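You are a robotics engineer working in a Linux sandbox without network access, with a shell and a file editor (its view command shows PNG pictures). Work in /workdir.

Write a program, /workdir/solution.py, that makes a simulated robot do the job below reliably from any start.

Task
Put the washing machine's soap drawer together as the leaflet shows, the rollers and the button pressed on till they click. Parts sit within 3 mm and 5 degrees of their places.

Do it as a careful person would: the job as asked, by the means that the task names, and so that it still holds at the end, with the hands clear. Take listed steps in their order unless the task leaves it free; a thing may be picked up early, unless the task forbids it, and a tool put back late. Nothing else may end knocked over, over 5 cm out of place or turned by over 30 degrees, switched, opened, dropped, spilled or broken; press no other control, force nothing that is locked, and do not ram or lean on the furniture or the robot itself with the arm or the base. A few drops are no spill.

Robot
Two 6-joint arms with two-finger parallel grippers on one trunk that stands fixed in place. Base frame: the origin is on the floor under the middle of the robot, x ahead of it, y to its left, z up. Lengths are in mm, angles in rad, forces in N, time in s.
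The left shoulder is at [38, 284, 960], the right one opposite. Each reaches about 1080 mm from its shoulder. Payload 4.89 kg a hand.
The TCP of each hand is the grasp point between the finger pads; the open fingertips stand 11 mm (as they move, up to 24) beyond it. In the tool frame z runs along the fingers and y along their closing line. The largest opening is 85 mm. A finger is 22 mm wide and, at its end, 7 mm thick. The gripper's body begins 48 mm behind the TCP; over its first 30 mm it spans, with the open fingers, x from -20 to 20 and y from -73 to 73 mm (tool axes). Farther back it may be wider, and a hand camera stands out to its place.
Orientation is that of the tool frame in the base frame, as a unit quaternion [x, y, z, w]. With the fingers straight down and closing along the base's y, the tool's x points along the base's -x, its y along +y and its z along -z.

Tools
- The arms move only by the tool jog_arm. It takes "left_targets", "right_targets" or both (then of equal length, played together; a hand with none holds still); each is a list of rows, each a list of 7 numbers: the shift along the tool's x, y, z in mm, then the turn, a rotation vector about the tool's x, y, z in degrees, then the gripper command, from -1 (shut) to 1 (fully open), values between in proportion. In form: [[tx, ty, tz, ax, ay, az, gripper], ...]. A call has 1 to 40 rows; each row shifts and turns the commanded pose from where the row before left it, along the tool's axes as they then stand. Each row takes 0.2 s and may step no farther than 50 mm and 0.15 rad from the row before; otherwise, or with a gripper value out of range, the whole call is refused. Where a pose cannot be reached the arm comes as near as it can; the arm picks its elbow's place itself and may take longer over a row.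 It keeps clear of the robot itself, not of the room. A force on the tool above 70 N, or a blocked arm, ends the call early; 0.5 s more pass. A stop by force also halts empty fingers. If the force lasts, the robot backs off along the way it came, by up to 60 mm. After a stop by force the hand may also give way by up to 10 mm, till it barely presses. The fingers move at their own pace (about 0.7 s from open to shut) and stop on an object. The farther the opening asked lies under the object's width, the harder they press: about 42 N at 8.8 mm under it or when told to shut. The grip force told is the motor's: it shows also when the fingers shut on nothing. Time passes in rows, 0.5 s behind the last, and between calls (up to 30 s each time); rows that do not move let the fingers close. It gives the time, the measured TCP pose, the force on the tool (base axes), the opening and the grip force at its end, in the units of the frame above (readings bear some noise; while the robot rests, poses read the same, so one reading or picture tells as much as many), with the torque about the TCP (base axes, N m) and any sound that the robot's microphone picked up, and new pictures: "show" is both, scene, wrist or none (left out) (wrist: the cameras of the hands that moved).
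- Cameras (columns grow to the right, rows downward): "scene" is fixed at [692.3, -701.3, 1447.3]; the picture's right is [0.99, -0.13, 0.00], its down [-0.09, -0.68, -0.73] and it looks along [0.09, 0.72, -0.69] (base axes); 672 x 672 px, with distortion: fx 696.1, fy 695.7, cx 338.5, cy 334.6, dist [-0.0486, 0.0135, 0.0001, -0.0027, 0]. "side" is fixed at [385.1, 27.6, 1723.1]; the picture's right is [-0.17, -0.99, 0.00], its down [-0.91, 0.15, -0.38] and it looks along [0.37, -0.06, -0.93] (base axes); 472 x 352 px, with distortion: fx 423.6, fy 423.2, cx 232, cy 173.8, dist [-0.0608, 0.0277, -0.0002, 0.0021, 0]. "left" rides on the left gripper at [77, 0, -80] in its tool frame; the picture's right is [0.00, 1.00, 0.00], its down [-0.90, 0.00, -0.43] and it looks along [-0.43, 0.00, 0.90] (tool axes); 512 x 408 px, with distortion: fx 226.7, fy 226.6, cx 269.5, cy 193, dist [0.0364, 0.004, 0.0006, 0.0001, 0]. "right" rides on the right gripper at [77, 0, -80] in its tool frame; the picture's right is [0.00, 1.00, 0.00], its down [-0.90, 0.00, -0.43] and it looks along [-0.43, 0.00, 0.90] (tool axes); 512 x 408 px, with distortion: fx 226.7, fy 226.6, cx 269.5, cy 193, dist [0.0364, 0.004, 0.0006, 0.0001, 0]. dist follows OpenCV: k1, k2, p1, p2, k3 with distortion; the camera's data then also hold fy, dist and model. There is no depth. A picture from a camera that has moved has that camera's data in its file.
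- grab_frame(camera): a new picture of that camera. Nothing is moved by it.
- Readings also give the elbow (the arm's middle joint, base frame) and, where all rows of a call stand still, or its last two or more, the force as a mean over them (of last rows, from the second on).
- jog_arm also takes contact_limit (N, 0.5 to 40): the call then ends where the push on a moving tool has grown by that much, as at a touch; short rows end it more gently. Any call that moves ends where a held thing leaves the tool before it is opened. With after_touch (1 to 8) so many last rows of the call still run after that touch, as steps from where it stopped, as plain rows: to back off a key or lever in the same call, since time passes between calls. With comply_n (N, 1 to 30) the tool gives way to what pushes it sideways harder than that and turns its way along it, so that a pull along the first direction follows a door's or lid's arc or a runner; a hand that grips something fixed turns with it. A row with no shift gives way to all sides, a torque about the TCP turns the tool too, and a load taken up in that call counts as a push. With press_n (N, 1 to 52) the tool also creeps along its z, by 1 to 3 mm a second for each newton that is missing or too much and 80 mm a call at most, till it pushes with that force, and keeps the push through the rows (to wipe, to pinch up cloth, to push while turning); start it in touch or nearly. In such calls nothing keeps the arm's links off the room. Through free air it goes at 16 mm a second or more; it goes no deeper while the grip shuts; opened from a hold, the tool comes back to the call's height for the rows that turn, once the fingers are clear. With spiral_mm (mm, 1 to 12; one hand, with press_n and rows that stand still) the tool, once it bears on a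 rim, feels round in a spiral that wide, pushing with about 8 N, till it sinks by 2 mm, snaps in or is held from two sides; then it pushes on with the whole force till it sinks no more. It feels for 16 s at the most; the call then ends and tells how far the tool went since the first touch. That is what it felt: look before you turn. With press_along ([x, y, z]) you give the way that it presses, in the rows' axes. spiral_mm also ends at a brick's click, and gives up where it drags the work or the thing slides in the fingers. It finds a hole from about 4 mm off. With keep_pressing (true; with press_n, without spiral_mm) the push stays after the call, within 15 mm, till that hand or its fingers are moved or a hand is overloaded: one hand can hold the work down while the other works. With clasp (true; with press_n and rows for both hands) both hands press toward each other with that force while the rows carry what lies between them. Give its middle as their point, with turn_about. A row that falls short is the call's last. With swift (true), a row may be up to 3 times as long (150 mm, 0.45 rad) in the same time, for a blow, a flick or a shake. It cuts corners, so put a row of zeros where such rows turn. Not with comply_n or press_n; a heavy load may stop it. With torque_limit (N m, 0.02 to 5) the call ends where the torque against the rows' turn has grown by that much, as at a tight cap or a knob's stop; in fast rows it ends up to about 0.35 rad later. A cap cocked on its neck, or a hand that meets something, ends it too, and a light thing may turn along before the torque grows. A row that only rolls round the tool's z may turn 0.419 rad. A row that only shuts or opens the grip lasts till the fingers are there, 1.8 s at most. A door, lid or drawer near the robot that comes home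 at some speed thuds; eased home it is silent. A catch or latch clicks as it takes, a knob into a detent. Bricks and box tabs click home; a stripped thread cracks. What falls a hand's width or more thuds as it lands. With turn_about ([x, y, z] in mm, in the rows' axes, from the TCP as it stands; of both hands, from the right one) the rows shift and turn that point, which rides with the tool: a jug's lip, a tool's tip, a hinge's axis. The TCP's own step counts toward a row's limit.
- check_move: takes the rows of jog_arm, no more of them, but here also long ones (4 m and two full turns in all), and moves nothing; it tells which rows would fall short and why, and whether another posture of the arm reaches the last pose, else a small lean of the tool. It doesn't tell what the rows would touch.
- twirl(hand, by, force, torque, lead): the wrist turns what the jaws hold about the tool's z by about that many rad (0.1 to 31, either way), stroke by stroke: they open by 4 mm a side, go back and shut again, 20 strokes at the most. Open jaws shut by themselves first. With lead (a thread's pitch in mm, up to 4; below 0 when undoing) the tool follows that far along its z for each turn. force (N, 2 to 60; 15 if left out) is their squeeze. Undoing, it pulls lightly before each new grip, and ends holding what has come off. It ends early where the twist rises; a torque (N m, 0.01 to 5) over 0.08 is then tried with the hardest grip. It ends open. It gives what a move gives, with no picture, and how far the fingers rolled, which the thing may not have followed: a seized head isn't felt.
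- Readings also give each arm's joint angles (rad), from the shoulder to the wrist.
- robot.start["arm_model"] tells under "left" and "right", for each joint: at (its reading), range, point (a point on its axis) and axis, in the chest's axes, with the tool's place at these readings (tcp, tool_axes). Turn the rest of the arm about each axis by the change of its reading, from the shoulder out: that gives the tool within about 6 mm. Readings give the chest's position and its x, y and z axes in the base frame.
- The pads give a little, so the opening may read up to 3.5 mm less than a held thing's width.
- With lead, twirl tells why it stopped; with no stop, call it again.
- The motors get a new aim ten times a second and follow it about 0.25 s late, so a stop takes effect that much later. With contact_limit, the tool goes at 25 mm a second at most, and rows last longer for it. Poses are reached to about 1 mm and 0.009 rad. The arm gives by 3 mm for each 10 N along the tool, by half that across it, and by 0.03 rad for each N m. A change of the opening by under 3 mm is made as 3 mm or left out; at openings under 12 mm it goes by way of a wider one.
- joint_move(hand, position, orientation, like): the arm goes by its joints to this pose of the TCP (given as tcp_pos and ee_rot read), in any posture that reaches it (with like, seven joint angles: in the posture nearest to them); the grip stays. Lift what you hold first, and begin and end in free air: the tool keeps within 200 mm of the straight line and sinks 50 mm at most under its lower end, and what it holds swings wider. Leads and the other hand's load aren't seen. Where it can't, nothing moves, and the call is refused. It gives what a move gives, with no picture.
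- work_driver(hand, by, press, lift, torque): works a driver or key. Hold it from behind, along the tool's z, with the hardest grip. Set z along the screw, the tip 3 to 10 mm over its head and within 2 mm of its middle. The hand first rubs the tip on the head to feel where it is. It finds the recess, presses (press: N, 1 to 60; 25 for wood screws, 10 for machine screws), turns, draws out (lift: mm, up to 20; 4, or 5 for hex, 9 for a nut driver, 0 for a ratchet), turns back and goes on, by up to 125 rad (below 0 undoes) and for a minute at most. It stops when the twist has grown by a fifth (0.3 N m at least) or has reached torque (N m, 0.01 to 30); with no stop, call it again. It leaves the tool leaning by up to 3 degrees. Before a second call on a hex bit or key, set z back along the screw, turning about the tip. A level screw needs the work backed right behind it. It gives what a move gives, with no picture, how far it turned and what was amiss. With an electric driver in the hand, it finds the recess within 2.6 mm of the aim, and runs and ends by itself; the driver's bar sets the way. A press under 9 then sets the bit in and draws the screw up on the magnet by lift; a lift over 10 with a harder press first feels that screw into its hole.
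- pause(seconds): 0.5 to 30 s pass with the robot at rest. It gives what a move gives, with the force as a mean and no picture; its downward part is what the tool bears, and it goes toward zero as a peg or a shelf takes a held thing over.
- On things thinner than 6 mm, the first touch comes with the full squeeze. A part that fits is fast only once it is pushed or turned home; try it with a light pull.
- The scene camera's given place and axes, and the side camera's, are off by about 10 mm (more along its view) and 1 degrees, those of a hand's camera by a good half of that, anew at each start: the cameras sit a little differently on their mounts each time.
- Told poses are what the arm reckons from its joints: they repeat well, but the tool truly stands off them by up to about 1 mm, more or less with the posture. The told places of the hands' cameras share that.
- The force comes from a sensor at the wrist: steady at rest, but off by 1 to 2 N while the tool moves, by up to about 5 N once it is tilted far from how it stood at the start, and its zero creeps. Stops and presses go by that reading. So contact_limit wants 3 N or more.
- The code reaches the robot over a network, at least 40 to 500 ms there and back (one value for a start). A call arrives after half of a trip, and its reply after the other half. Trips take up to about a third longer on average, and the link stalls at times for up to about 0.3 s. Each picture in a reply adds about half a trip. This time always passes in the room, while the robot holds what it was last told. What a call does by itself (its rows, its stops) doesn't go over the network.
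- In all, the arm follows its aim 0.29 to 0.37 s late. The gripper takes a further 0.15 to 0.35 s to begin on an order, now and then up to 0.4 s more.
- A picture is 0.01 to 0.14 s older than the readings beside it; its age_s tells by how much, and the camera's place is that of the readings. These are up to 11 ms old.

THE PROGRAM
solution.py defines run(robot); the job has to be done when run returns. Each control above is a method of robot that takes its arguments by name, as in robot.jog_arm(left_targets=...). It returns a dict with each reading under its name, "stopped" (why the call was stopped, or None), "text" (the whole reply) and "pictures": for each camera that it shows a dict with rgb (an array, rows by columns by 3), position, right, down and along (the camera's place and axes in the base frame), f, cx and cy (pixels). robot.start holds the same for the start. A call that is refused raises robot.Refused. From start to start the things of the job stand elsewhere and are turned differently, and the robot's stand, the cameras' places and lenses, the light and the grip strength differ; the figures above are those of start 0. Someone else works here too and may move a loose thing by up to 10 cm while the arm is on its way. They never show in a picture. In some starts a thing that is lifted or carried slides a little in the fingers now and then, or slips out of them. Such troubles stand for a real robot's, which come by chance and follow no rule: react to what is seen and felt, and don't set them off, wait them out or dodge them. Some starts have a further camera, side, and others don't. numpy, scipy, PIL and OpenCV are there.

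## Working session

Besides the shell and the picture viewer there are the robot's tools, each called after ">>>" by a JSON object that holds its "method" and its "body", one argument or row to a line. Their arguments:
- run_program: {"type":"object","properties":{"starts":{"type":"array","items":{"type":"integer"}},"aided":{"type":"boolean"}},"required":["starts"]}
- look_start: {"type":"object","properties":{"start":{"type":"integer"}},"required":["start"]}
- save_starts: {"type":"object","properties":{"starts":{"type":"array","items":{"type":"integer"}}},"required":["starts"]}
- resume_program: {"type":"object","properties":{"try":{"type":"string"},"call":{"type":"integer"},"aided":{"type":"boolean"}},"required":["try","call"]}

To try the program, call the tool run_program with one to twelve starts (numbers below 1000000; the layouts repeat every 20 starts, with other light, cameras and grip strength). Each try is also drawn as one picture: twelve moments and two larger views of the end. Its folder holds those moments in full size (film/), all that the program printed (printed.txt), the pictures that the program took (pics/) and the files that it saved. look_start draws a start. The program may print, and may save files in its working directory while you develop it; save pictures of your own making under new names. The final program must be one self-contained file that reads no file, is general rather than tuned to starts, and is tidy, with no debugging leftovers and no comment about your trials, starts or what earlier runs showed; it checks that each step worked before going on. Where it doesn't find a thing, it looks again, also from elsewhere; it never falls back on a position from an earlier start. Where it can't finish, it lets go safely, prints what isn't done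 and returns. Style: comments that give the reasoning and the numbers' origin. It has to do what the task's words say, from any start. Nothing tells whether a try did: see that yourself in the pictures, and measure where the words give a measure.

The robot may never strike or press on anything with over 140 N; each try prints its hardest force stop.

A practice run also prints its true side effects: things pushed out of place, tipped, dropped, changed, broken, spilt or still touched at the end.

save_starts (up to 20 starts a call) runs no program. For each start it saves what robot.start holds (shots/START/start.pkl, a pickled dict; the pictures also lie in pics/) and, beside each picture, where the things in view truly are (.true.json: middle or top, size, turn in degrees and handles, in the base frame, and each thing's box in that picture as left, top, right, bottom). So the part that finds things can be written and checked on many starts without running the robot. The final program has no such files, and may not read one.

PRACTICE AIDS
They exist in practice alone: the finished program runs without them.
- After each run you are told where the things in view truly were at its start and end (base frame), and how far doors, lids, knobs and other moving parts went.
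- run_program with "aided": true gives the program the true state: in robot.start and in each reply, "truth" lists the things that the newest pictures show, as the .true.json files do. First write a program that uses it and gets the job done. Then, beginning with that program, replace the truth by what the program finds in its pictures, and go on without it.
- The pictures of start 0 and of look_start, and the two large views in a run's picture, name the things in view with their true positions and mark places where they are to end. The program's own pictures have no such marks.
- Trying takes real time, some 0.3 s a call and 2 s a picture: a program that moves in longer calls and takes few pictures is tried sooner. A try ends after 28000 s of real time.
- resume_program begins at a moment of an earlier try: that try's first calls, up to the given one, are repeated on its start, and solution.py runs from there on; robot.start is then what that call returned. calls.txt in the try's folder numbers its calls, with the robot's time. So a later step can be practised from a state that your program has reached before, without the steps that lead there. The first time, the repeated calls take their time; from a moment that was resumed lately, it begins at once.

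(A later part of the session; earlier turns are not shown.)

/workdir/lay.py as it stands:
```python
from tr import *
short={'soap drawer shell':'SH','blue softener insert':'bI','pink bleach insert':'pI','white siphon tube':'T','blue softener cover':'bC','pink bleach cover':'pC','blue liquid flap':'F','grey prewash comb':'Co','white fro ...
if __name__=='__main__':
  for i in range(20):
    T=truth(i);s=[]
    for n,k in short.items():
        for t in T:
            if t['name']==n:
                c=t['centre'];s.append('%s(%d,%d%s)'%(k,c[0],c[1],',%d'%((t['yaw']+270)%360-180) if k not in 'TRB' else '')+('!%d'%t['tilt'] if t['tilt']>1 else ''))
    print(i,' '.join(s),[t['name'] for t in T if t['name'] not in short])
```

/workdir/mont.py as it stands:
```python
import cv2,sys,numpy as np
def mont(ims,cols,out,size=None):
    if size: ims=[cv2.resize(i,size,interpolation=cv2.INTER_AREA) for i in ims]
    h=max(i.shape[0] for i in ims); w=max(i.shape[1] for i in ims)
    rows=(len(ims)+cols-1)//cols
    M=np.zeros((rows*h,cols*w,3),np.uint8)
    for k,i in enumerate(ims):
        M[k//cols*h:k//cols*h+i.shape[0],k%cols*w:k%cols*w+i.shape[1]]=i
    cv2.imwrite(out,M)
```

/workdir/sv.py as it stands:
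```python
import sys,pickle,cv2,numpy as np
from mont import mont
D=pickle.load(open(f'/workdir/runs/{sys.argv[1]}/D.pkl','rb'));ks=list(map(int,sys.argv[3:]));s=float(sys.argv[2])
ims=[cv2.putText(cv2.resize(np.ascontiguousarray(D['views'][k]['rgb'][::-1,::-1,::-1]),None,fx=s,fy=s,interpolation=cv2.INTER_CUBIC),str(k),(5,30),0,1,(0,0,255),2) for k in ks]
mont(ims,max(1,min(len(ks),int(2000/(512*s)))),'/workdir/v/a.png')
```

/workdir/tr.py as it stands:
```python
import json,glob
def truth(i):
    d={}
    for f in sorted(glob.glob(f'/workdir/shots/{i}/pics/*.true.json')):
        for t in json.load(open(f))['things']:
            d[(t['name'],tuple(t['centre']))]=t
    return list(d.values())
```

```bash
cd /workdir && cat runs/016_start100/log.txt | cut -c1-200 | sed -n 1,400p
```

```text
[12] calib left [0.14 0.08 0.23 0.24 0.17 0.07 0.12 0.08 0.09] <809.68 -38.74 740.03 yaw 1.02 rv [0. 0.]> <2.50 2.48 8.30 yaw -0.13 rv [-0.42 -0.33]>
[25] calib right [0.37 0.18 0.33 0.14 0.32 0.27 0.11 0.23 0.13] <809.36 -38.63 739.74 yaw 1.04 rv [0. 0.]> <2.46 -0.37 -1.62 yaw -0.11 rv [0.15 0.16]>
[25] find pink insert ((0.90 0.90 0.93 1626 <872.59 337.56 740.64 yaw 2.53 rv [-0.   -0.02]>) (0.45 0.46 0.86 1664 <880.62 337.89 740.73 yaw 2.01 rv [ 0. -0.]>))
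[25] find blue insert ((0.90 0.90 0.97 1685 <813.87 146.44 743.96 yaw 175.19 rv [ 0. -0.]>) (0.42 0.45 0.87 1582 <806.74 147.00 744.09 yaw 175.58 rv [0. 0.]>))
[25] find panel ((0.76 0.88 0.99 724 <817.57 -281.07 744.45 yaw -0.74 rv [-0.   -0.02]>) (0.53 0.64 0.91 738 <817.59 -273.11 744.71 yaw -0.79 rv [-0.01 -0.01]>))
[25] find flap ((0.84 0.84 0.85 661 <748.64 -330.45 743.82 yaw -0.35 rv [-0.   -0.01]>) (0.00 0.43 0.00 214 <570.41 -222.81 737.73 yaw 0.29 rv [ 0. -0.]>))
[25] find pink cover ((0.80 0.80 0.93 806 <734.10 243.80 743.87 yaw 174.95 rv [-0. -0.]>) (0.35 0.39 0.77 733 <721.45 244.93 744.14 yaw -4.83 rv [-0.  0.]>))
[25] find blue cover ((0.90 0.90 0.91 850 <726.08 154.08 743.85 yaw 175.15 rv [0. 0.]>) (0.39 0.43 0.72 872 <713.27 155.13 743.89 yaw -4.90 rv [0. 0.]>))
[25] find button ((0.76 0.76 0.76 292 <689.26 -279.48 744.52 yaw -1.04 rv [-0.  0.]>) (0.00 0.33 0.00 92 <581.11 562.01 741.62 yaw 0.73 rv [ 0. -0.]>))
[25] find comb ((0.78 0.79 0.67 710 <749.80 -230.40 744.21 yaw -0.63 rv [-0.   -0.02]>) (0.55 0.60 0.65 158 <571.61 -340.29 737.74 yaw 0.24 rv [-2.9  -1.52]>))
[25] find tube in the pink insert ((0.71 0.78 0.99 524 <656.30 160.14 744.09 yaw -0.96 rv [-0.    0.01]>) (0.66 0.75 1.00 348 <664.11 249.51 743.91 yaw -1.04 rv [-0.  0.]>))
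[25] find tube in the blue insert ((0.66 0.75 1.00 348 <664.11 249.51 743.91 yaw -1.04 rv [-0.  0.]>) (0.31 0.55 0.94 591 <1010.25 -138.11 741.02 yaw -0.86 rv [-0.  0.]>))
[25] find left roller ((0.84 0.84 0.78 329 <689.81 -219.66 744.36 yaw 0.97 rv [-0. -0.]>) (0.83 0.83 0.75 271 <688.40 -339.63 743.72 yaw 0.23 rv [-0. -0.]>))
[25] find right roller ((0.83 0.83 0.75 271 <688.40 -339.63 743.72 yaw 0.23 rv [-0. -0.]>) (0.33 0.43 0.45 435 <991.83 44.28 747.64 yaw 0.21 rv [-0. -0.]>))
[25] checkpoint 28 draw
[25] reach (4.48 2.74 2.71)
[25] checkpoint 28 pink insert
[25] ===== pink insert left 2.70 <-2.7 0.0 57.1 yaw 0.0 lean [ 0. -8.]>
[26] confirm 0.96 0.96 260 <872.68 337.98 739.36 yaw 2.36 rv [ 0.   -0.03]>
[27] confirm 0.97 0.97 328 <873.19 337.85 739.61 yaw 2.36 rv [-0.01 -0.05]>
[27] gripped 44.00 [0.2 0.  0.6] [ 0.27  0.11  0.75 -0.04  0.02 -0.07]
[28] held 0.98 295 [-0.35  0.07 -0.15 -0.04 -0.54 -0.22] 44.00
[28] seat 0.56 0 (0 0)
[29] held 0.96 295 [-0.12 -0.09  0.4   0.02  0.15  0.01] 44.00
[29] shell 0.97 446 [ 0.35 -0.24  0.2  -0.    0.01 -0.05]
[30] held 0.91 296 [ 0.03  0.43  0.18 -0.03  0.24 -0.02] 44.00
[30] shell 0.96 369 [ 0.2   0.06 -0.19  0.01 -0.    0.  ]
[30] lowered True <0.68 0.42 18.12 yaw -0.29 rv [ 0.09 -0.21]> [ 0.4  0.1 -2.1] stopped in row 8 (left hand): the force on the tool changed by as much as was asked; the commanded pose now lies on the 
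[30]    push <843.5 -38.3 820.1 yaw 0.5 lean [ 0.1 -8. ]> [ 0.4  0.1 -2.1] 0 44.00
[30]    push <843.8 -38.4 819.7 yaw 0.5 lean [ 0.  -7.9]> [ 0.5 -0.2  0.1] 0 44.00
[30]    push <843.8 -38.4 819.7 yaw 0.5 lean [ 0. -8.]> [-0.8  0.5  5.9] 0 44.00
[30]    push <844.2 -38.3 818.9 yaw 0.5 lean [ 0.  -8.1]> [-1.5  0.8  8.7] 0 44.00
[30]    push <844.4 -38.4 818.4 yaw 0.5 lean [ 0.  -8.1]> [-1.8  1.  11.1] 0 44.00
[30]    push <843.9 -38.6 816.6 yaw 0.5 lean [-0.1 -8.4]> [ 0.3 -0.8 11.2] 0 44.00
[30]    push <844.1 -38.8 815.1 yaw 0.6 lean [ 0.  -8.4]> [-0.6  1.  14.6] 0 44.00
[30]    push <843.9 -38.6 813.4 yaw 0.6 lean [-0.1 -8.5]> [ 0.1 -0.5 14.3] 0 44.00
[30]    push <844.0 -38.6 810.3 yaw 0.6 lean [-0.1 -8.3]> [-1.8 -0.2 15.3] 0 44.00
[30]    push <843.8 -38.6 808.2 yaw 0.6 lean [-0.1 -8.4]> [-0.1 -0.5 15. ] 0 44.00
[30]    push <844.0 -39.0 804.8 yaw 0.6 lean [ 0.  -8.4]> [-0.6  0.4 15.3] 0 44.00
[30]    push <843.9 -39.1 802.9 yaw 0.6 lean [-0.1 -8.5]> [-0.8 -0.2 15.3] 0 44.00
[30]    push <843.9 -39.1 801.9 yaw 0.6 lean [-0.1 -8.4]> [-0.5  0.2 16.8] 0 44.00
[30]    push <844.0 -39.1 801.9 yaw 0.6 lean [-0.1 -8.3]> [-1.3  0.2 21.9] 0 44.00
[30]    push <844.0 -39.1 801.7 yaw 0.6 lean [-0.2 -8.5]> [-2.8  1.1 26.5] 0 44.00
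[30]    push <844.0 -39.1 801.6 yaw 0.6 lean [-0.1 -8.7]> [-5.   2.1 30.3] 0 44.00
[30] pushed <1.86 -0.64 -0.34 yaw -0.19 rv [-0.15 -0.9 ]>
[32] shell 0.92 1272 [ 0.4  -0.01  0.21  0.01 -0.    0.01]
[32] inspect 0.88 1.00 490 [ 0.69 -0.59  0.14  0.32 -0.17 -0.34]
[32] checkpoint 60 blue insert
[32] ===== blue insert left 1.30 <-0.0 0.0 55.8 yaw 0.0 lean [ 0. -0.]>
[33] confirm 0.92 0.92 230 <814.10 146.50 743.79 yaw 174.94 rv [ 0.   -0.01]>
[34] confirm 0.98 0.98 328 <814.55 146.25 743.39 yaw 174.95 rv [-0.   -0.03]>
[34] gripped 44.00 [ 0.2 -0.4  0.8] [ 0.07 -0.46  0.88 -0.22  0.06  0.2 ]
[35] held 0.97 303 [ 0.09  0.36  0.14 -0.13 -0.47  0.15] 44.00
[35] seat 0.04 0 (0 0)
[36] held 0.89 303 [-0.54 -0.24  0.   -0.07  0.    0.02] 44.00
[36] shell 0.96 420 [-0.   -0.04 -0.01 -0.01 -0.   -0.04]
[37] held 0.90 303 [-0.12  0.06  0.03 -0.18  0.26  0.  ] 44.00
[37] shell 0.95 422 [ 0.23  0.05  0.06 -0.    0.   -0.  ]
[37] lowered True <-0.18 -0.54 18.53 yaw -0.10 rv [0.15 0.1 ]> [ 0.1 -0.3 -0.8] stopped in row 7 (left hand): the force on the tool changed by as much as was asked; the commanded pose now lies on the 
[37]    push <760.1 -40.4 819.4 yaw 1.0 lean [-0.2  0.3]> [ 0.1 -0.3 -0.8] 0 44.00
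[37]    push <760.1 -40.4 819.4 yaw 1.0 lean [-0.1  0.3]> [ 0.3 -0.3  2.5] 0 44.00
[37]    push <760.2 -40.4 818.1 yaw 1.0 lean [-0.2  0.3]> [ 0.1 -0.2  7. ] 0 44.00
[37]    push <760.3 -40.5 817.5 yaw 1.0 lean [-0.1  0.3]> [-1.4  0.8 10.4] 0 44.00
[37]    push <760.1 -40.3 817.1 yaw 1.0 lean [-0.3 -0. ]> [ 0.7 -0.7 13.3] 0 44.00
[37]    push <760.8 -40.7 814.6 yaw 1.0 lean [-0.2  0.2]> [-0.7  0.8 13.5] 0 44.00
[37]    push <760.6 -40.6 814.2 yaw 1.0 lean [-0.3 -0. ]> [ 0.1 -0.2 16.7] 0 44.00
[37]    push <760.7 -40.3 811.8 yaw 1.0 lean [-0.3 -0. ]> [ 0.5  0.  16.5] 0 44.00
[37]    push <760.9 -40.4 808.9 yaw 1.0 lean [-0.3 -0. ]> [-0.2  0.2 16.9] 0 44.00
[37]    push <761.0 -40.5 806.7 yaw 1.0 lean [-0.3 -0. ]> [-0.1  0.3 16.9] 0 44.00
[37]    push <761.0 -40.6 804.6 yaw 1.0 lean [-0.3 -0. ]> [-0.3  0.2 17.1] 0 44.00
[37]    push <760.9 -40.6 802.0 yaw 1.0 lean [-0.3 -0. ]> [-1.1  0.3 16.9] 0 44.00
[37]    push <761.0 -40.5 800.2 yaw 1.0 lean [-0.3 -0. ]> [-1.8  0.7 17.3] 0 44.00
[37]    push <761.0 -40.5 800.2 yaw 1.0 lean [-0.3 -0.1]> [ 1.1  0.8 22.5] 0 44.00
[37]    push <761.0 -40.5 800.1 yaw 1.0 lean [-0.5 -0.1]> [-4.3  1.8 28.3] 0 44.00
[37] pushed <1.18 -0.89 -0.77 yaw -0.10 rv [-0.08 -0.36]>
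[39] shell 0.92 1287 [-1.55  0.14  0.06 -0.01 -0.02 -0.04]
[39] inspect 0.84 0.97 452 [ 0.99 -0.91  0.   -0.52 -0.17 -0.05]
[39] checkpoint 90 tube in the pink insert
[39] ===== tube in the pink insert right 1.10 <-0.0 0.0 68.0 yaw 0.0 lean [ 0. -0.]>
[40] confirm 0.84 0.86 96 <655.93 159.99 744.58 yaw -2.85 rv [0. 0.]>
[41] confirm 0.78 0.85 137 <655.87 159.78 745.26 yaw -2.96 rv [0. 0.]>
[41] gripped 16.00 [-0.2 -0.1  0.9] [ 0.39  0.36 -0.96 -0.2   0.31  0.25]
[42] held 0.96 89 [ 0.01  0.22  0.02  0.46 -0.2  -0.  ] 16.00
[42] seat 0.46 0 (0 0)
[43] held 0.94 87 [ 0.2   0.03  0.46  0.09  0.13 -0.01] 16.00
[43] shell 0.91 504 [-0.57  0.39 -0.07  0.01 -0.01  0.01]
[44] held 0.89 88 [-0.2  -0.16 -0.23  0.04 -0.05 -0.01] 16.00
[44] shell 0.92 397 [ 0.34 -0.17 -0.13  0.01  0.    0.01]
[44] host 0.85 189 <36.86 -0.51 4.20 yaw -0.23 rv [ 0.3  -0.17]>
[44] lowered False <-0.50 0.67 0.87 yaw 0.13 rv [0.02 0.02]> [-1.3 -1.3  3.7] None
[44]    push <845.5 -38.4 818.2 yaw 0.8 lean [0.9 0.4]> [-1.3 -1.3  3.7] 0 16.00
[44]    push <845.5 -38.5 818.2 yaw 0.8 lean [0.9 0.2]> [-2.5 -1.3  8.8] 0 16.00
[44]    push <845.6 -38.5 818.2 yaw 0.8 lean [0.9 0.2]> [-2.9 -2.1 12.3] 0 16.00
[44]    push <845.5 -38.5 818.2 yaw 0.8 lean [0.9 0. ]> [-2.4 -1.7 16.6] 0 16.00
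[44] pushed <-0.09 0.57 0.87 yaw 0.13 rv [ 0.02 -0.32]>
[46] shell 0.89 1141 [-0.04  0.73 -0.03  0.   -0.02  0.21]
[46] inspect 0.84 0.96 250 [-0.21  0.52  0.58 -0.14 -0.13 -0.01]
[46] checkpoint 110 tube in the blue insert
[46] ===== tube in the blue insert left 0.72 <-0.0 0.0 68.0 yaw 0.0 lean [ 0. -0.]>
[47] confirm 0.62 0.76 76 <664.31 249.82 744.98 yaw -1.03 rv [-0. -0.]>
[48] confirm 0.66 0.86 136 <663.12 249.69 745.72 yaw 0.35 rv [-0.   -0.01]>
[48] gripped 16.00 [ 0.1 -0.2  0.3] [-0.67 -0.22  0.61  0.12  0.13  0.09]
[49] held 0.84 89 [ 0.16  0.3  -0.7   0.33 -0.13  0.  ] 16.00
[49] seat 0.00 0 (0 0)
[50] held 0.87 92 [ 0.15 -0.05  0.67 -0.11  0.3   0.  ] 16.00
[50] shell 0.90 528 [ 0.28 -0.22  0.01 -0.01  0.04 -0.04]
[51] held 0.91 89 [ 0.26  0.06 -0.38  0.14  0.04 -0.01] 16.00
[51] shell 0.95 488 [ 0.25  0.12  0.08  0.   -0.01 -0.  ]
[51] host 0.92 186 <-48.93 -1.21 3.90 yaw -0.15 rv [-0.51 -0.17]>
[51] lowered False <-0.18 -0.30 0.30 yaw 0.25 rv [-0.03  0.12]> [-0.7  0.1  3.2] None
[51]    push <759.6 -39.8 818.3 yaw -28.8 lean [-0.2 -0.3]> [-0.7  0.1  3.2] 0 16.00
[51]    push <759.6 -39.9 818.3 yaw -28.8 lean [-0.2 -0.3]> [-1.9  0.9  7.5] 0 16.00
[51]    push <759.7 -40.0 818.3 yaw -28.8 lean [-0.1 -0.4]> [-2.6  1.1 11. ] 0 16.00
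[51]    push <759.7 -40.1 818.2 yaw -28.8 lean [-0.1 -0.6]> [-1.7  1.8 16.1] 0 16.00
[51] pushed <0.28 -0.31 0.20 yaw 0.25 rv [ 0.14 -0.07]>
[53] shell 0.94 1222 [-0.04 -0.18  0.   -0.01 -0.03  0.01]
[53] inspect 0.82 0.86 206 [-0.07 -0.38  0.92  0.64  0.17 -0.82]
[53] checkpoint 130 pink cover
[53] ===== pink cover left 4.00 <-2.7 0.0 29.1 yaw 0.0 lean [ 0. -8.]>
[54] confirm 0.86 0.86 148 <734.08 243.49 743.95 yaw 174.98 rv [-0. -0.]>
[55] confirm 1.00 1.00 165 <734.17 243.70 744.15 yaw 174.96 rv [-0.   -0.01]>
[55] gripped 44.00 [ 0.5 -0.3  1.1] [ 0.31  0.02 -0.45 -0.24  0.1   0.31]
[56] held 0.88 143 [-0.18  0.39  0.48  0.03 -0.1   0.07] 44.00
[56] seat 1.83 5 (0 0)
[57] held 0.88 143 [-0.32 -0.04  0.24 -0.03 -0.09 -0.13] 44.00
[57] shell 0.87 339 [-0.18  0.36  0.07  0.    0.03 -0.02]
[58] held 0.88 143 [-0.02  0.03 -0.64 -0.06 -0.63  0.03] 44.00
[58] shell 0.86 309 [ 0.22 -0.35 -0.    0.01 -0.01 -0.03]
[58] host 0.86 112 <37.03 -0.41 4.23 yaw 0.07 rv [ 0.3  -0.17]>
[58] lowered False <0.18 0.42 4.17 yaw -0.26 rv [ 0.03 -0.17]> [ 0.7 -0.6 -0.7] None
[58] pushed <0.18 0.42 4.17 yaw -0.26 rv [ 0.03 -0.17]>
[60] shell 0.93 1003 [-0.07  0.04 -0.04 -0.01 -0.02 -0.04]
[60] inspect 0.77 0.96 267 [ 0.02  0.25  0.4   0.09 -0.18  0.07]
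[60] checkpoint 146 blue cover
[60] ===== blue cover left 2.55 <-0.0 0.0 27.8 yaw 0.0 lean [ 0. -0.]>
[61] confirm 0.99 0.99 146 <726.18 154.07 743.30 yaw 174.92 rv [0. 0.]>
[62] confirm 1.00 1.00 150 <726.70 153.87 743.86 yaw 175.00 rv [ 0.   -0.01]>
[62] gripped 44.00 [ 0.  -0.3  0.9] [-0.3   0.43  0.83 -0.01 -0.11 -0.2 ]
[63] held 0.94 126 [-0.16  0.31  0.35 -0.06 -0.26  0.04] 44.00
[63] seat 1.19 2.50 (0 0)
[64] held 0.88 125 [ 0.04 -0.12  0.21  0.05  0.01  0.03] 44.00
[64] shell 0.93 398 [-0.01 -0.01  0.1   0.01  0.04  0.1 ]
[65] held 0.91 126 [-0.31 -0.13  0.12  0.03  0.24  0.04] 44.00
[65] shell 0.94 383 [ 0.23 -0.16 -0.2  -0.    0.02 -0.01]
[65] host 0.80 104 <-48.99 -1.05 3.94 yaw -0.01 rv [-0.5  -0.17]>
[65] lowered False <0.15 0.24 1.79 yaw -0.18 rv [-0.09  0.14]> [-0.7 -0.1  0.1] None
[65] pushed <0.15 0.24 1.79 yaw -0.18 rv [-0.09  0.14]>
[67] shell 0.92 1121 [-0.33 -0.02  0.26 -0.   -0.05 -0.03]
[67] inspect 0.89 0.93 253 [ 0.39  0.37  0.76  0.53  0.04 -0.16]
[67] checkpoint 162 comb
[67] ===== comb right 1.49 <-0.0 0.0 60.8 yaw -90.0 lean [-0. -0.]>
[68] confirm 1.00 1.00 53 <749.52 -230.36 743.52 yaw -1.08 rv [-0.   -0.02]>
[69] confirm 0.92 0.94 104 <749.75 -229.96 743.67 yaw -0.89 rv [-0.   -0.02]>
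[69] gripped 4.00 [-0.6 -0.1 -0.2] [ 0.5   1.06 -0.32 -0.08  0.1  -0.2 ]
[70] held 1.00 52 [-0.35  0.34 -0.56 -0.15 -0.29  0.16] 4.00
[70] seat 0.40 0 (0 0)
[71] held 0.98 52 [ 0.26 -0.39  0.59  0.06 -0.28 -0.11] 4.00
[71] shell 0.93 580 [ 0.    0.15 -0.3   0.03  0.02  0.08]
[72] held 0.94 52 [-0.1   0.24 -0.07  0.01 -0.15  0.09] 4.00
[72] shell 0.95 501 [-0.12  0.16 -0.01  0.01  0.   -0.05]
[72] lowered False <0.14 -0.37 0.45 yaw -0.12 rv [-0.21 -0.17]> [-0.6 -0.8  5. ] None
[72]    push <792.1 -87.3 804.7 yaw 91.1 lean [-0.6  0.1]> [-0.6 -0.8  5. ] 0 4.00
[72]    push <792.3 -87.4 804.7 yaw 91.2 lean [-0.5 -0. ]> [-1.  -1.7  9.8] 0 4.00
[72]    push <792.6 -87.3 804.6 yaw 91.2 lean [-0.4  0.1]> [-2.  -2.2 13.5] 0 4.00
[72]    push <792.5 -87.5 804.5 yaw 91.2 lean [-0.2 -0.4]> [-1.7  1.7 17.5] 0 4.00
[72] pushed <-0.77 -0.50 0.24 yaw -0.03 rv [-0.53  0.32]>
[74] shell 0.92 1168 [-0.14 -0.13  0.1   0.01  0.02  0.03]
[74] inspect 0.95 1.00 121 [ 0.58 -0.18  0.59 -1.59 -0.77 -0.51]
[74] checkpoint 182 flap
[74] ===== flap right 2.40 <-0.0 0.0 60.8 yaw -90.0 lean [-0. -0.]>
[75] confirm 0.98 0.98 53 <748.75 -330.30 744.04 yaw -0.90 rv [-0.   -0.01]>
[76] confirm 0.97 0.97 104 <748.75 -329.90 745.06 yaw -0.78 rv [-0. -0.]>
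[76] gripped 4.00 [-0.2  0.  -0.3] [ 0.35 -0.18 -0.04  0.25 -0.09 -0.03]
[77] held 0.94 52 [-0.01  0.24  0.16 -0.02 -0.49  0.09] 4.00
[77] seat 1.34 0 (0 0)
[78] held 1.00 52 [-0.12 -0.19 -0.05  0.   -0.44 -0.06] 4.00
[78] shell 0.90 653 [ 0.28  0.13 -0.09 -0.02 -0.    0.01]
[79] held 1.00 52 [-0.04  0.16  0.12 -0.03 -0.29  0.07] 4.00
[79] shell 0.90 480 [-0.23 -0.28  0.05 -0.01 -0.02 -0.04]
[79] lowered False <-0.26 0.01 1.09 yaw -0.23 rv [ 0.01 -0.06]> [-1.4 -0.7  4.8] None
[79]    push <840.4 13.3 806.0 yaw 91.0 lean [-1.5 -0. ]> [-1.4 -0.7  4.8] 0 4.00
[79]    push <840.6 13.2 805.9 yaw 91.1 lean [-1.1 -0.1]> [-2.3 -2.2 10.2] 0 4.00
[79]    push <840.5 13.1 805.8 yaw 91.1 lean [-0.9 -0.3]> [-0.4 -0.8 13.1] 0 4.00
[79]    push <840.6 13.0 805.7 yaw 91.1 lean [-0.8 -0.3]> [-1.8 -2.2 18.2] 0 4.00
[79] pushed <-0.81 -0.37 0.79 yaw -0.07 rv [-0.64  0.27]>
[81] shell 0.92 1180 [ 0.29  0.35 -0.07  0.03  0.01  0.04]
[81] inspect 0.90 1.00 167 [ 0.59 -0.25 -0.03 -1.6  -0.05 -0.4 ]
[81] checkpoint 201 left roller
[81] ===== left roller left 4.46 <-5.9 0.0 30.5 yaw 0.0 lean [  0. -16.]>
[82] confirm 0.85 0.86 90 <690.50 -220.45 743.73 yaw 1.24 rv [-0. -0.]>
[83] confirm 0.84 0.85 84 <690.96 -220.73 743.36 yaw 0.56 rv [-0. -0.]>
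[83] gripped 17.60 [ 0.3 -0.5  0.2] [ 0.09 -0.35  0.3   0.12  0.12  0.15]
[84] held 0.64 55 [-0.05  0.21  0.46  0.   -0.47 -0.  ] 17.60
[84] seat 1.67 0 (0 0)
[85] held 0.79 56 [-0.23 -0.32 -0.02 -0.01 -0.26  0.  ] 17.60
[85] shell 0.95 437 [ 0.19 -0.09  0.18 -0.04 -0.03  0.02]
[86] held 0.80 56 [-0.09  0.01 -0.28  0.03 -0.32 -0.01] 17.60
[86] shell 0.92 270 [-0.03 -0.22 -0.05  0.02  0.03  0.01]
[86] lowered True <0.29 0.16 1.17 yaw -0.03 rv [-0.07 -0.12]> [0.3 0.6 1.3] stopped in row 6 (left hand): the force on the tool changed by as much as was asked; the commanded pose now lies on the row'
[86]    push <900.6 61.2 794.1 yaw -88.9 lean [-14.9  -0.2]> [0.3 0.6 1.3] 0 17.60
[86]    push <900.6 61.2 794.0 yaw -88.9 lean [-15.   -0.3]> [-0.2  0.1  3.8] 0 17.60
[86]    push <900.6 61.1 793.9 yaw -88.9 lean [-14.9  -0.4]> [-1.6  0.7  9.1] 0 17.60
[86]    push <900.6 61.2 793.8 yaw -88.9 lean [-14.9  -0.4]> [-1.6 -0.9 12.3] 0 17.60
[86]    push <900.7 61.3 793.7 yaw -88.9 lean [-14.9  -0.5]> [-3.  -0.7 17.2] 0 17.60
[86] pushed <0.24 0.40 0.78 yaw -0.00 rv [ 0.17 -0.2 ]>
[88] shell 0.88 1139 [ 0.56  1.04 -0.3  -0.02 -0.04  0.17]
[88] inspect 0.80 1.00 176 [ 0.17  0.27  2.28 -1.8  -0.02  0.46]
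[89] shell 0.94 292 [ 0.03  0.04  0.37 -0.01  0.02 -0.07]
[89] touch right <741.6 -115.0 803.7 yaw 1.3 lean [-0. -0.]> 0.03
[89]    push <740.9 -115.6 803.7 yaw 1.4 lean [ 0.1 -0.1]> [0.3 1.7 1. ] 0 0.00
[89]    push <741.0 -115.3 803.6 yaw 1.4 lean [ 0.  -0.1]> [ 0.  -0.2  4.8] 0 0.00
[89]    push <741.0 -115.3 803.6 yaw 1.4 lean [ 0.  -0.1]> [-2.2  0.5 10.7] 0 0.00
[89] touch left <908.4 57.2 801.9 yaw 1.3 lean [ 0.2 -8. ]> 2.26
[89]    push <908.5 57.2 804.2 yaw 1.1 lean [ 0.2 -8. ]> [-0.3  0.2  0.6] 0 0.00
[89]    push <908.6 57.2 804.0 yaw 1.3 lean [ 0.1 -8. ]> [-0.8  0.4  4.8] 0 0.00
[89]    push <908.7 57.0 803.8 yaw 1.1 lean [ 0.1 -8.1]> [-1.6  0.8  8.1] 0 0.00
[89]    push <908.5 56.9 803.7 yaw 1.1 lean [ 0.1 -8.3]> [ 0.1  0.8 11.1] 0 0.00
[89]    push <908.7 57.0 803.5 yaw 1.1 lean [-0.  -8.3]> [-2.  -0.3 16.1] 0 0.00
[89]    push <908.6 57.1 803.5 yaw 1.1 lean [-0.  -8.3]> [-0.3  0.  18.7] 0 0.00
[89]    push <908.7 56.8 803.4 yaw 1.1 lean [ 0.1 -8.3]> [-1.5  1.4 22.3] 0 0.00
[89]    push <908.7 56.9 803.1 yaw 1.1 lean [-0.  -8.4]> [-0.6  0.2 26.8] 1 0.00
[89] pressed 1.16 [-0.6  0.2 26.8] 1
[91] shell 0.94 758 [ 0.36 -0.06 -0.06 -0.    0.   -0.02]
[91] inspect 0.85 0.86 180 [ 0.08 -0.05  0.51  0.08 -1.4  -0.27]
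[91] checkpoint 242 right roller
[91] ===== right roller right 2.80 <-0.0 0.0 28.4 yaw 0.0 lean [ 0. -0.]>
[92] confirm 0.95 0.95 80 <688.30 -339.79 744.23 yaw 0.24 rv [-0. -0.]>
[93] confirm 0.97 0.97 90 <688.39 -339.58 744.10 yaw 0.40 rv [-0. -0.]>
[93] gripped 18.00 [-0.5 -0.1  0.7] [ 0.21 -0.36  2.7   0.    0.    0.17]
[94] held 0.92 63 [ 0.04  0.25 -0.07  0.   -0.52  0.  ] 18.00
[94] seat 1.86 0 (0 0)
[95] held 0.76 63 [-0.2  -0.09  0.1  -0.01 -0.25 -0.  ] 18.00
[95] shell 0.90 356 [-0.19  0.04 -0.06  0.01  0.01  0.03]
[96] held 0.76 63 [ 0.08  0.13  0.37  0.01 -0.19  0.  ] 18.00
[96] shell 0.92 268 [ 0.07  0.02 -0.2   0.01  0.01  0.01]
[96] lowered True <-0.11 0.86 9.92 yaw 0.17 rv [-0.05 -0.07]> [-0.6 -0.1  0.3] stopped in row 5 (right hand): the force on the tool changed by as much as was asked; the commanded pose now lies on the 
[96]    push <905.8 -127.2 803.1 yaw -88.5 lean [0.9 0.1]> [-0.6 -0.1  0.3] 0 18.00
[96]    push <905.8 -127.2 803.1 yaw -88.5 lean [0.8 0. ]> [-1.3  0.   6. ] 0 18.00
[96]    push <905.9 -127.2 803.1 yaw -88.5 lean [0.8 0. ]> [-2.4 -0.2  9.3] 0 18.00
[96] wedged? [-0.7  0.3 -1.1]
[96] on a rim <-0.21 0.86 13.12 yaw 0.17 rv [-0.05 -0.07]>
[96] seat 1.90 0 (0 0)
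[97] held 0.75 63 [ 0.01 -0.24  0.   -0.02 -0.24 -0.  ] 18.00
[97] shell 0.91 387 [ 0.07  0.09 -0.03  0.   -0.02  0.02]
[98] held 0.78 64 [-0.17 -0.17 -0.1  -0.01 -0.12 -0.  ] 18.00
[98] shell 0.92 250 [-0.19 -0.23  0.08  0.    0.01  0.03]
[98] lowered True <0.39 -0.42 1.66 yaw 0.12 rv [0.15 0.05]> [ 0.3 -0.3  0.8] stopped in row 6 (right hand): the force on the tool changed by as much as was asked; the commanded pose now lies on the ro
[98]    push <904.8 -127.8 794.8 yaw -88.5 lean [ 1.4 -0.1]> [ 0.3 -0.3  0.8] 0 18.00
[98]    push <905.1 -127.8 794.6 yaw -88.5 lean [ 1.5 -0.1]> [-0.3 -0.3  4.8] 0 18.00
[98]    push <905.2 -127.8 794.4 yaw -88.5 lean [ 1.3 -0.1]> [-1.1  0.   8.2] 0 18.00
[98]    push <905.1 -127.8 794.4 yaw -88.5 lean [ 1.4 -0.4]> [-0.3 -0.3 11.6] 0 18.00
[98]    push <905.1 -127.8 794.3 yaw -88.5 lean [ 1.4 -0.4]> [-1.2 -0.8 16.6] 0 18.00
[98] pushed <0.40 0.06 1.16 yaw 0.12 rv [0.47 0.05]>
[100] shell 0.93 550 [-0.08  0.32 -0.05  0.   -0.01 -0.08]
[100] inspect 0.86 0.98 145 [ 0.21 -0.25  1.33 -0.45  0.35  0.1 ]
[101] shell 0.96 347 [-0.17 -0.09  0.17 -0.   -0.02 -0.01]
[101] touch left <738.1 38.0 803.5 yaw 1.3 lean [ 0. -0.]> 0.90
[101]    push <735.5 36.8 804.4 yaw 1.0 lean [-0.2 -0.1]> [0.4 0.  0.7] 1 0.00
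[101]    push <735.5 36.8 804.3 yaw 1.0 lean [-0.2 -0.2]> [-0.6  0.6  4.1] 1 0.00
[101]    push <735.5 36.8 804.2 yaw 1.0 lean [-0.2 -0.2]> [-2.1  1.3 10. ] 1 0.00
[101] touch right <904.7 -126.9 800.5 yaw 1.3 lean [ 0. -0.]> 1.59
[101]    push <904.3 -126.3 802.1 yaw 1.1 lean [ 0.1 -0.1]> [1.  0.4 0.4] 0 0.00
[101]    push <904.7 -126.1 801.9 yaw 1.1 lean [ 0.1 -0.2]> [0.3 0.3 5.3] 0 0.00
[101]    push <904.8 -126.1 801.8 yaw 1.1 lean [ 0.1 -0.2]> [-1.4  0.   8.6] 0 0.00
[101]    push <904.5 -125.9 801.8 yaw 1.1 lean [ 0.1 -0.2]> [-2.6 -0.4 12.3] 0 0.00
[101]    push <904.5 -125.8 801.7 yaw 1.3 lean [ 0.1 -0.5]> [-0.5 -0.1 16.9] 0 0.00
[101]    push <904.5 -126.0 801.6 yaw 1.3 lean [ 0.3 -0.5]> [-1.3  1.3 20.5] 0 0.00
[101]    push <904.5 -125.7 801.3 yaw 1.1 lean [ 0.2 -0.6]> [-2.6  0.  25. ] 0 0.00
[101]    push <904.7 -125.6 800.3 yaw 1.3 lean [ 0.1 -0.6]> [-4.6 -1.3 27.1] 1 0.00
[101] pressed -0.21 [-4.6 -1.3 27.1] 1
[103] shell 0.95 844 [ 0.61 -0.25 -0.21  0.02  0.01  0.1 ]
[103] inspect 0.88 0.71 152 [ 0.4  -0.05 -0.24 -0.06 -0.73  0.11]
[103] checkpoint 292 button
[103] ===== button right 2.73 <-5.3 0.0 28.4 yaw 0.0 lean [  0. -16.]>
[104] confirm 0.90 0.97 92 <689.00 -279.50 744.17 yaw -1.57 rv [-0. -0.]>
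[105] confirm 0.98 0.98 86 <689.43 -279.59 744.07 yaw -1.43 rv [-0. -0.]>
[105] gripped 22.00 [0.  0.2 1. ] [ 0.34 -0.34  0.52  0.07 -0.09  0.11]
[106] held 1.00 56 [-0.16 -0.08  0.47 -0.   -0.31  0.  ] 22.00
[106] seat 0.02 0 (0 0)
[107] held 0.98 57 [-0.18  0.24  0.28  0.02 -0.03 -0.01] 22.00
[107] shell 0.95 361 [ 0.05  0.38 -0.01 -0.02 -0.    0.01]
[108] held 1.00 56 [-0.09 -0.1   0.05 -0.01 -0.09  0.  ] 22.00
[108] shell 0.94 266 [-0.08 -0.1   0.15 -0.01 -0.01 -0.03]
[108] lowered True <0.65 0.15 1.77 yaw 0.06 rv [-0.08 -0.07]> [-0.8 -0.8  1.7] stopped in row 6 (right hand): the force on the tool changed by as much as was asked; the commanded pose now lies on the 
[108]    push <895.5 -34.8 807.2 yaw 1.4 lean [  0.3 -15.7]> [-0.8 -0.8  1.7] 1 22.00
[108]    push <895.2 -34.8 807.1 yaw 1.4 lean [  0.3 -16. ]> [ 0.  -0.5  5.3] 1 22.00
[108]    push <895.5 -34.7 807.0 yaw 1.4 lean [  0.3 -16. ]> [-2.1 -1.2  8.4] 1 22.00
[108]    push <895.4 -34.7 807.0 yaw 1.4 lean [  0.3 -16.2]> [-1.  -1.4 13.1] 1 22.00
[108]    push <895.4 -34.7 806.9 yaw 1.4 lean [  0.3 -16.3]> [-2.1 -2.  16.4] 1 22.00
[108] pushed <0.86 0.25 1.53 yaw 0.06 rv [-0.09 -0.66]>
[110] shell 0.94 608 [ 0.4  -0.09 -0.19  0.01  0.01  0.07]
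[110] inspect 0.89 0.64 170 [ 0.24  0.35  1.68  0.08 -0.8  -0.3 ]
[111] shell 0.86 309 [-0.2   0.08  0.16 -0.   -0.01 -0.  ]
[111] touch right <904.4 -33.6 817.5 yaw 16.4 lean [  4.5 -15.4]> 1.47
[111]    push <904.6 -33.5 819.0 yaw 16.6 lean [  4.4 -15.2]> [-0.3  0.5  0.5] 1 0.00
[111]    push <904.7 -33.5 818.8 yaw 16.6 lean [  4.4 -15.3]> [-1.   0.   4.4] 1 0.00
[111]    push <904.7 -33.5 818.7 yaw 16.6 lean [  4.5 -15.4]> [-1.3 -0.2  8. ] 1 0.00
[111]    push <904.8 -33.5 818.6 yaw 16.6 lean [  4.5 -15.4]> [-1.8 -0.6 10.9] 1 0.00
[111]    push <904.6 -33.5 818.5 yaw 16.6 lean [  4.6 -15.6]> [-0.1 -0.1 15. ] 1 0.00
[111]    push <904.5 -33.5 818.7 yaw 16.6 lean [  4.6 -15.6]> [-1.5 -0.2 18.5] 1 0.00
[111]    push <904.4 -33.9 817.5 yaw 16.6 lean [  4.5 -15.7]> [-2.3 -2.6 21.7] 2 0.00
[111] pressed -0.03 [-2.3 -2.6 21.7] 1
[113] shell 0.91 624 [0.07 0.17 0.04 0.01 0.   0.04]
[113] inspect 0.89 0.72 170 [ 0.09 -0.03  0.75 -0.01 -1.05  0.11]
[113] checkpoint 325 panel
[113] ===== panel right 1.77 <-4.5 -0.0 78.5 yaw 90.0 lean [ 0. -0.]>
[114] confirm 0.76 0.97 153 <817.46 -280.50 743.44 yaw -0.77 rv [-0.   -0.01]>
[115] confirm 0.72 0.95 181 <817.53 -280.74 744.50 yaw -0.69 rv [ 0.01 -0.  ]>
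[115] gripped 12.00 [-0.5  0.5  0.7] [-0.38 -0.31 -0.25 -0.1  -0.09  0.06]
[116] held 0.92 105 [ 0.69  0.43  0.13  0.11 -0.46  0.07] 12.00
[116] seat 0.35 0 (0 0)
[117] held 0.92 105 [-0.14 -0.09 -0.09 -0.09  0.08 -0.12] 12.00
[117] shell 0.93 421 [-0.36 -0.04  0.02 -0.01  0.   -0.03]
[118] held 0.93 104 [-0.13 -0.18  0.06 -0.1   0.07  0.08] 12.00
[118] shell 0.88 350 [ 0.42 -0.09  0.02  0.01 -0.   -0.02]
[118] lowered True <0.47 -0.40 50.15 yaw -0.27 rv [ 0.06 -0.08]> [-0.4 -0.5  1.1] stopped in row 4 (right hand): the force on the tool changed by as much as was asked; the commanded pose now lies on t
[118]    push <692.4 -40.0 868.3 yaw 91.1 lean [-0.3 -0.2]> [-0.4 -0.5  1.1] 2 12.00
[118]    push <692.5 -39.8 868.3 yaw 91.1 lean [-0.2 -0.3]> [ 0.1 -0.7  4.8] 2 12.00
[118]    push <692.8 -39.7 868.3 yaw 91.3 lean [-0.2 -0.3]> [-1.2 -2.   9.6] 2 12.00
[118] wedged? [-0.3 -0.4 -0.1]
[118] on a rim <0.76 0.04 53.54 yaw 0.21 rv [0.14 0.  ]>
[118] seat 0.35 0 (0 0)
[119] held 0.97 104 [ 0.1   0.01 -0.07 -0.06 -0.17 -0.02] 12.00
[119] shell 0.87 425 [ 0.03  0.02 -0.02 -0.01 -0.    0.01]
[120] held 0.95 104 [ 0.18 -0.01  0.12 -0.03  0.04  0.01] 12.00
[120] shell 0.91 348 [ 0.06 -0.2   0.   -0.   -0.   -0.01]
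[120] lowered False <0.19 -0.75 0.53 yaw 0.22 rv [ 0.19 -0.15]> [-0.5  1.9  5.7] None
[120]    push <692.1 -40.4 818.7 yaw 91.6 lean [-0.3 -0.3]> [-0.5  1.9  5.7] 2 12.00
[120]    push <692.2 -40.6 818.7 yaw 91.6 lean [-0.3 -0.3]> [-1.4 -0.9 10.2] 2 12.00
[120]    push <692.2 -40.5 818.7 yaw 91.6 lean [-0.5 -0.3]> [-3.  -1.9 14.4] 2 12.00
[120]    push <692.2 -40.5 818.7 yaw 91.6 lean [-0.4 -0.4]> [-1.5 -1.8 20. ] 2 12.00
[120] pushed <0.40 -0.97 0.54 yaw 0.22 rv [ 0.11 -0.23]>
[122] shell 0.90 657 [ 0.33 -0.7  -0.04 -0.03 -0.01  0.44]
[122] inspect 0.97 1.00 310 [ 0.06  0.27  0.18 -0.34 -0.89  0.04]
[122] checkpoint 353 end
```

View /workdir/start0/pics/000_scene.png

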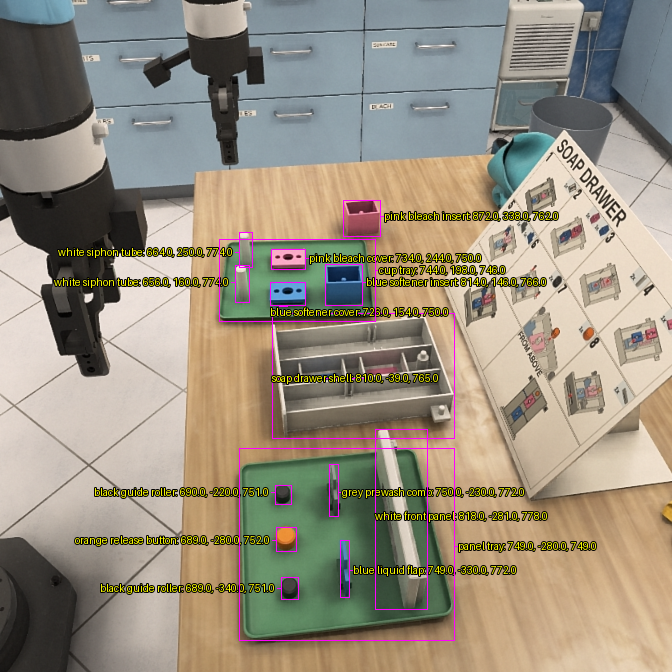

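```bash
cd /workdir && python lay.py; ls runs/016_start101; python sv.py 016_start100 1.5 68 69 70 72
```

```text
0 SH(810,-39,1) bI(814,146,-5) pI(872,338,-178) T(656,160) T(664,250) bC(726,154,-5) pC(734,244,-5) F(749,-330,-1) Co(750,-230,-1) P(818,-281,-1) R(690,-220) R(689,-340) B(689,-280) ct(744,198,-5) pt(749,-280,-1) []
1 SH(695,21,-89) bI(824,215,0) pI(686,407,173) T(666,215) T(666,305) bC(736,215,0) pC(795,314,-105) F(751,-281,-4) Co(758,-181,-4) P(823,-236,-4) R(698,-167) R(691,-287) B(694,-227) ct(750,260,0) pt(754,-231,-4) []
2 SH(751,-30,1) bI(830,151,-2) pI(724,375,52) T(672,157) T(675,247) bC(742,154,-2) pC(899,318,141) F(723,-329,-2) Co(726,-229,-2) P(793,-281,-2) R(667,-217) R(662,-336) B(665,-277) ct(758,199,-2) pt(725,-279,-2) []
3 SH(797,29,2) bI(824,215,0) pI(768,295,-100) T(666,215) T(666,305) bC(736,215,0) pC(768,423,25) F(780,-281,11) Co(761,-182,11) P(838,-219,11) R(700,-184) R(723,-302) B(711,-243) ct(750,260,0) pt(770,-231,11) []
4 SH(749,64,170) bI(874,265,0) pI(789,463,-147) T(716,265) T(716,355) bC(786,265,0) pC(786,355,0) F(800,-230,0) Co(800,-130,0) P(869,-180,0) R(740,-120) R(740,-240) B(740,-180) ct(800,310,0) pt(800,-180,0) []
5 SH(770,-84,-7) bI(837,112,3) pI(848,332,-162) T(679,104) T(675,194) bC(749,108,3) pC(740,303,56) F(714,-385,-6) Co(725,-286,-6) P(788,-342,-6) R(666,-269) R(654,-389) B(660,-329) ct(761,153,3) pt(719,-335,-6) []
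6 SH(767,37,1) bI(824,215,0) pI(747,417,-114) T(666,215) T(666,305) bC(736,215,0) pC(736,305,0) F(777,-275,5) Co(768,-176,5) P(841,-220,5) R(707,-171) R(718,-291) B(713,-231) ct(750,260,0) pt(772,-226,5) []
7 SH(693,26,-4) bI(824,215,0) pI(755,409,-132) T(666,215) T(666,305) bC(736,215,0) pC(716,312,87) F(738,-285,-2) Co(741,-185,-2) P(808,-237,-2) R(682,-173) R(678,-293) B(680,-233) ct(750,260,0) pt(740,-235,-2) ['soap drawer leaflet']
8 SH(789,69,1) bI(831,270,3) pI(843,449,-165) T(673,261) T(668,351) bC(743,265,3) pC(785,342,-60) F(750,-230,0) Co(750,-130,0) P(819,-180,0) R(690,-120) R(690,-240) B(690,-180) ct(754,311,3) pt(750,-180,0) []
9 SH(853,-31,-5) bI(894,166,-7) pI(887,262,-26) T(737,184) T(748,274) bC(807,176,-7) pC(830,348,12)!9 F(878,-330,2) Co(874,-230,2) P(945,-277,2) R(814,-223) R(819,-343) B(816,-283) pt(876,-280,2) []
10 SH(756,-33,-172) bI(874,165,0) pI(792,371,-53) T(716,165) T(716,255) bC(786,165,0) pC(824,245,48) F(787,-331,-1) Co(788,-231,-1) P(856,-281,-1) R(728,-220) R(727,-340) B(727,-280) ct(800,210,0) pt(787,-281,-1) []
11 SH(732,-16,-1) bI(824,165,0) pI(729,241,73) T(666,165) T(666,255) bC(736,165,0) pC(797,381,50) F(720,-330,8) Co(707,-231,8) P(781,-272,8) R(646,-229) R(662,-348) B(654,-289) ct(750,210,0) pt(713,-281,8) []
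12 SH(729,17,-1) bI(814,219,4) pI(807,309,4) T(656,208) T(650,298) bC(726,213,4) pC(731,322,86) F(759,-283,8) Co(746,-184,8) P(821,-225,8) R(685,-182) R(701,-301) B(693,-242) ct(737,259,4) pt(753,-234,8) []
13 SH(760,-42,-2) bI(794,145,-12) pI(823,371,73) T(640,178) T(659,266) bC(708,164,-12) pC(711,356,-176) F(783,-331,2) Co(779,-231,2) P(850,-278,2) R(719,-223) R(724,-343) B(721,-283) ct(732,205,-12) pt(781,-281,2) []
14 SH(799,72,7) bI(874,265,0) pI(874,355,0) T(716,265) T(716,355) bC(786,265,0) pC(774,478,-69) F(766,-229,-4) Co(773,-130,-4) P(838,-184,-4) R(714,-116) R(706,-235) B(710,-175) ct(800,310,0) pt(770,-180,-4) []
15 SH(806,119,0) bI(824,315,0) pI(724,395,161) T(666,315) T(666,405) bC(736,315,0) pC(883,520,39) F(747,-173,3) Co(743,-73,3) P(813,-120,3) R(682,-66) R(688,-186) B(685,-126) ct(750,360,0) pt(745,-123,3) []
16 SH(794,123,-2) bI(824,315,0) pI(788,395,-151) T(666,315) T(666,405) bC(736,315,0) pC(698,515,78) F(746,-180,6) Co(735,-80,6) P(809,-123,6) R(675,-77) R(687,-196) B(681,-136) ct(750,360,0) pt(741,-130,6) []
17 SH(753,28,6) bI(824,215,0) pI(894,413,26) T(666,215) T(666,305) bC(736,215,0) pC(736,305,0) F(734,-282,-4) Co(741,-182,-4) P(806,-237,-4) R(681,-168) R(673,-288) B(677,-228) ct(750,260,0) pt(737,-232,-4) []
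18 SH(838,-26,-6) bI(924,165,0) pI(867,255,-28) T(766,165) T(766,255) bC(836,165,0) pC(861,382,-161) F(825,-327,2) Co(821,-227,2) P(891,-274,2) R(760,-220) R(765,-340) B(763,-280) ct(850,210,0) pt(823,-277,2) []
19 SH(843,-38,2) bI(851,167,6) pI(842,256,6) T(694,150) T(685,239) bC(764,157,6) pC(754,247,6) F(777,-333,7) Co(766,-234,7) P(840,-276,7) R(705,-231) R(719,-350) B(712,-290) ct(773,204,6) pt(772,-283,7) []
D.pkl
S.pkl
calls.txt
film
film.png
log.txt
pics
printed.txt
solution.py
```

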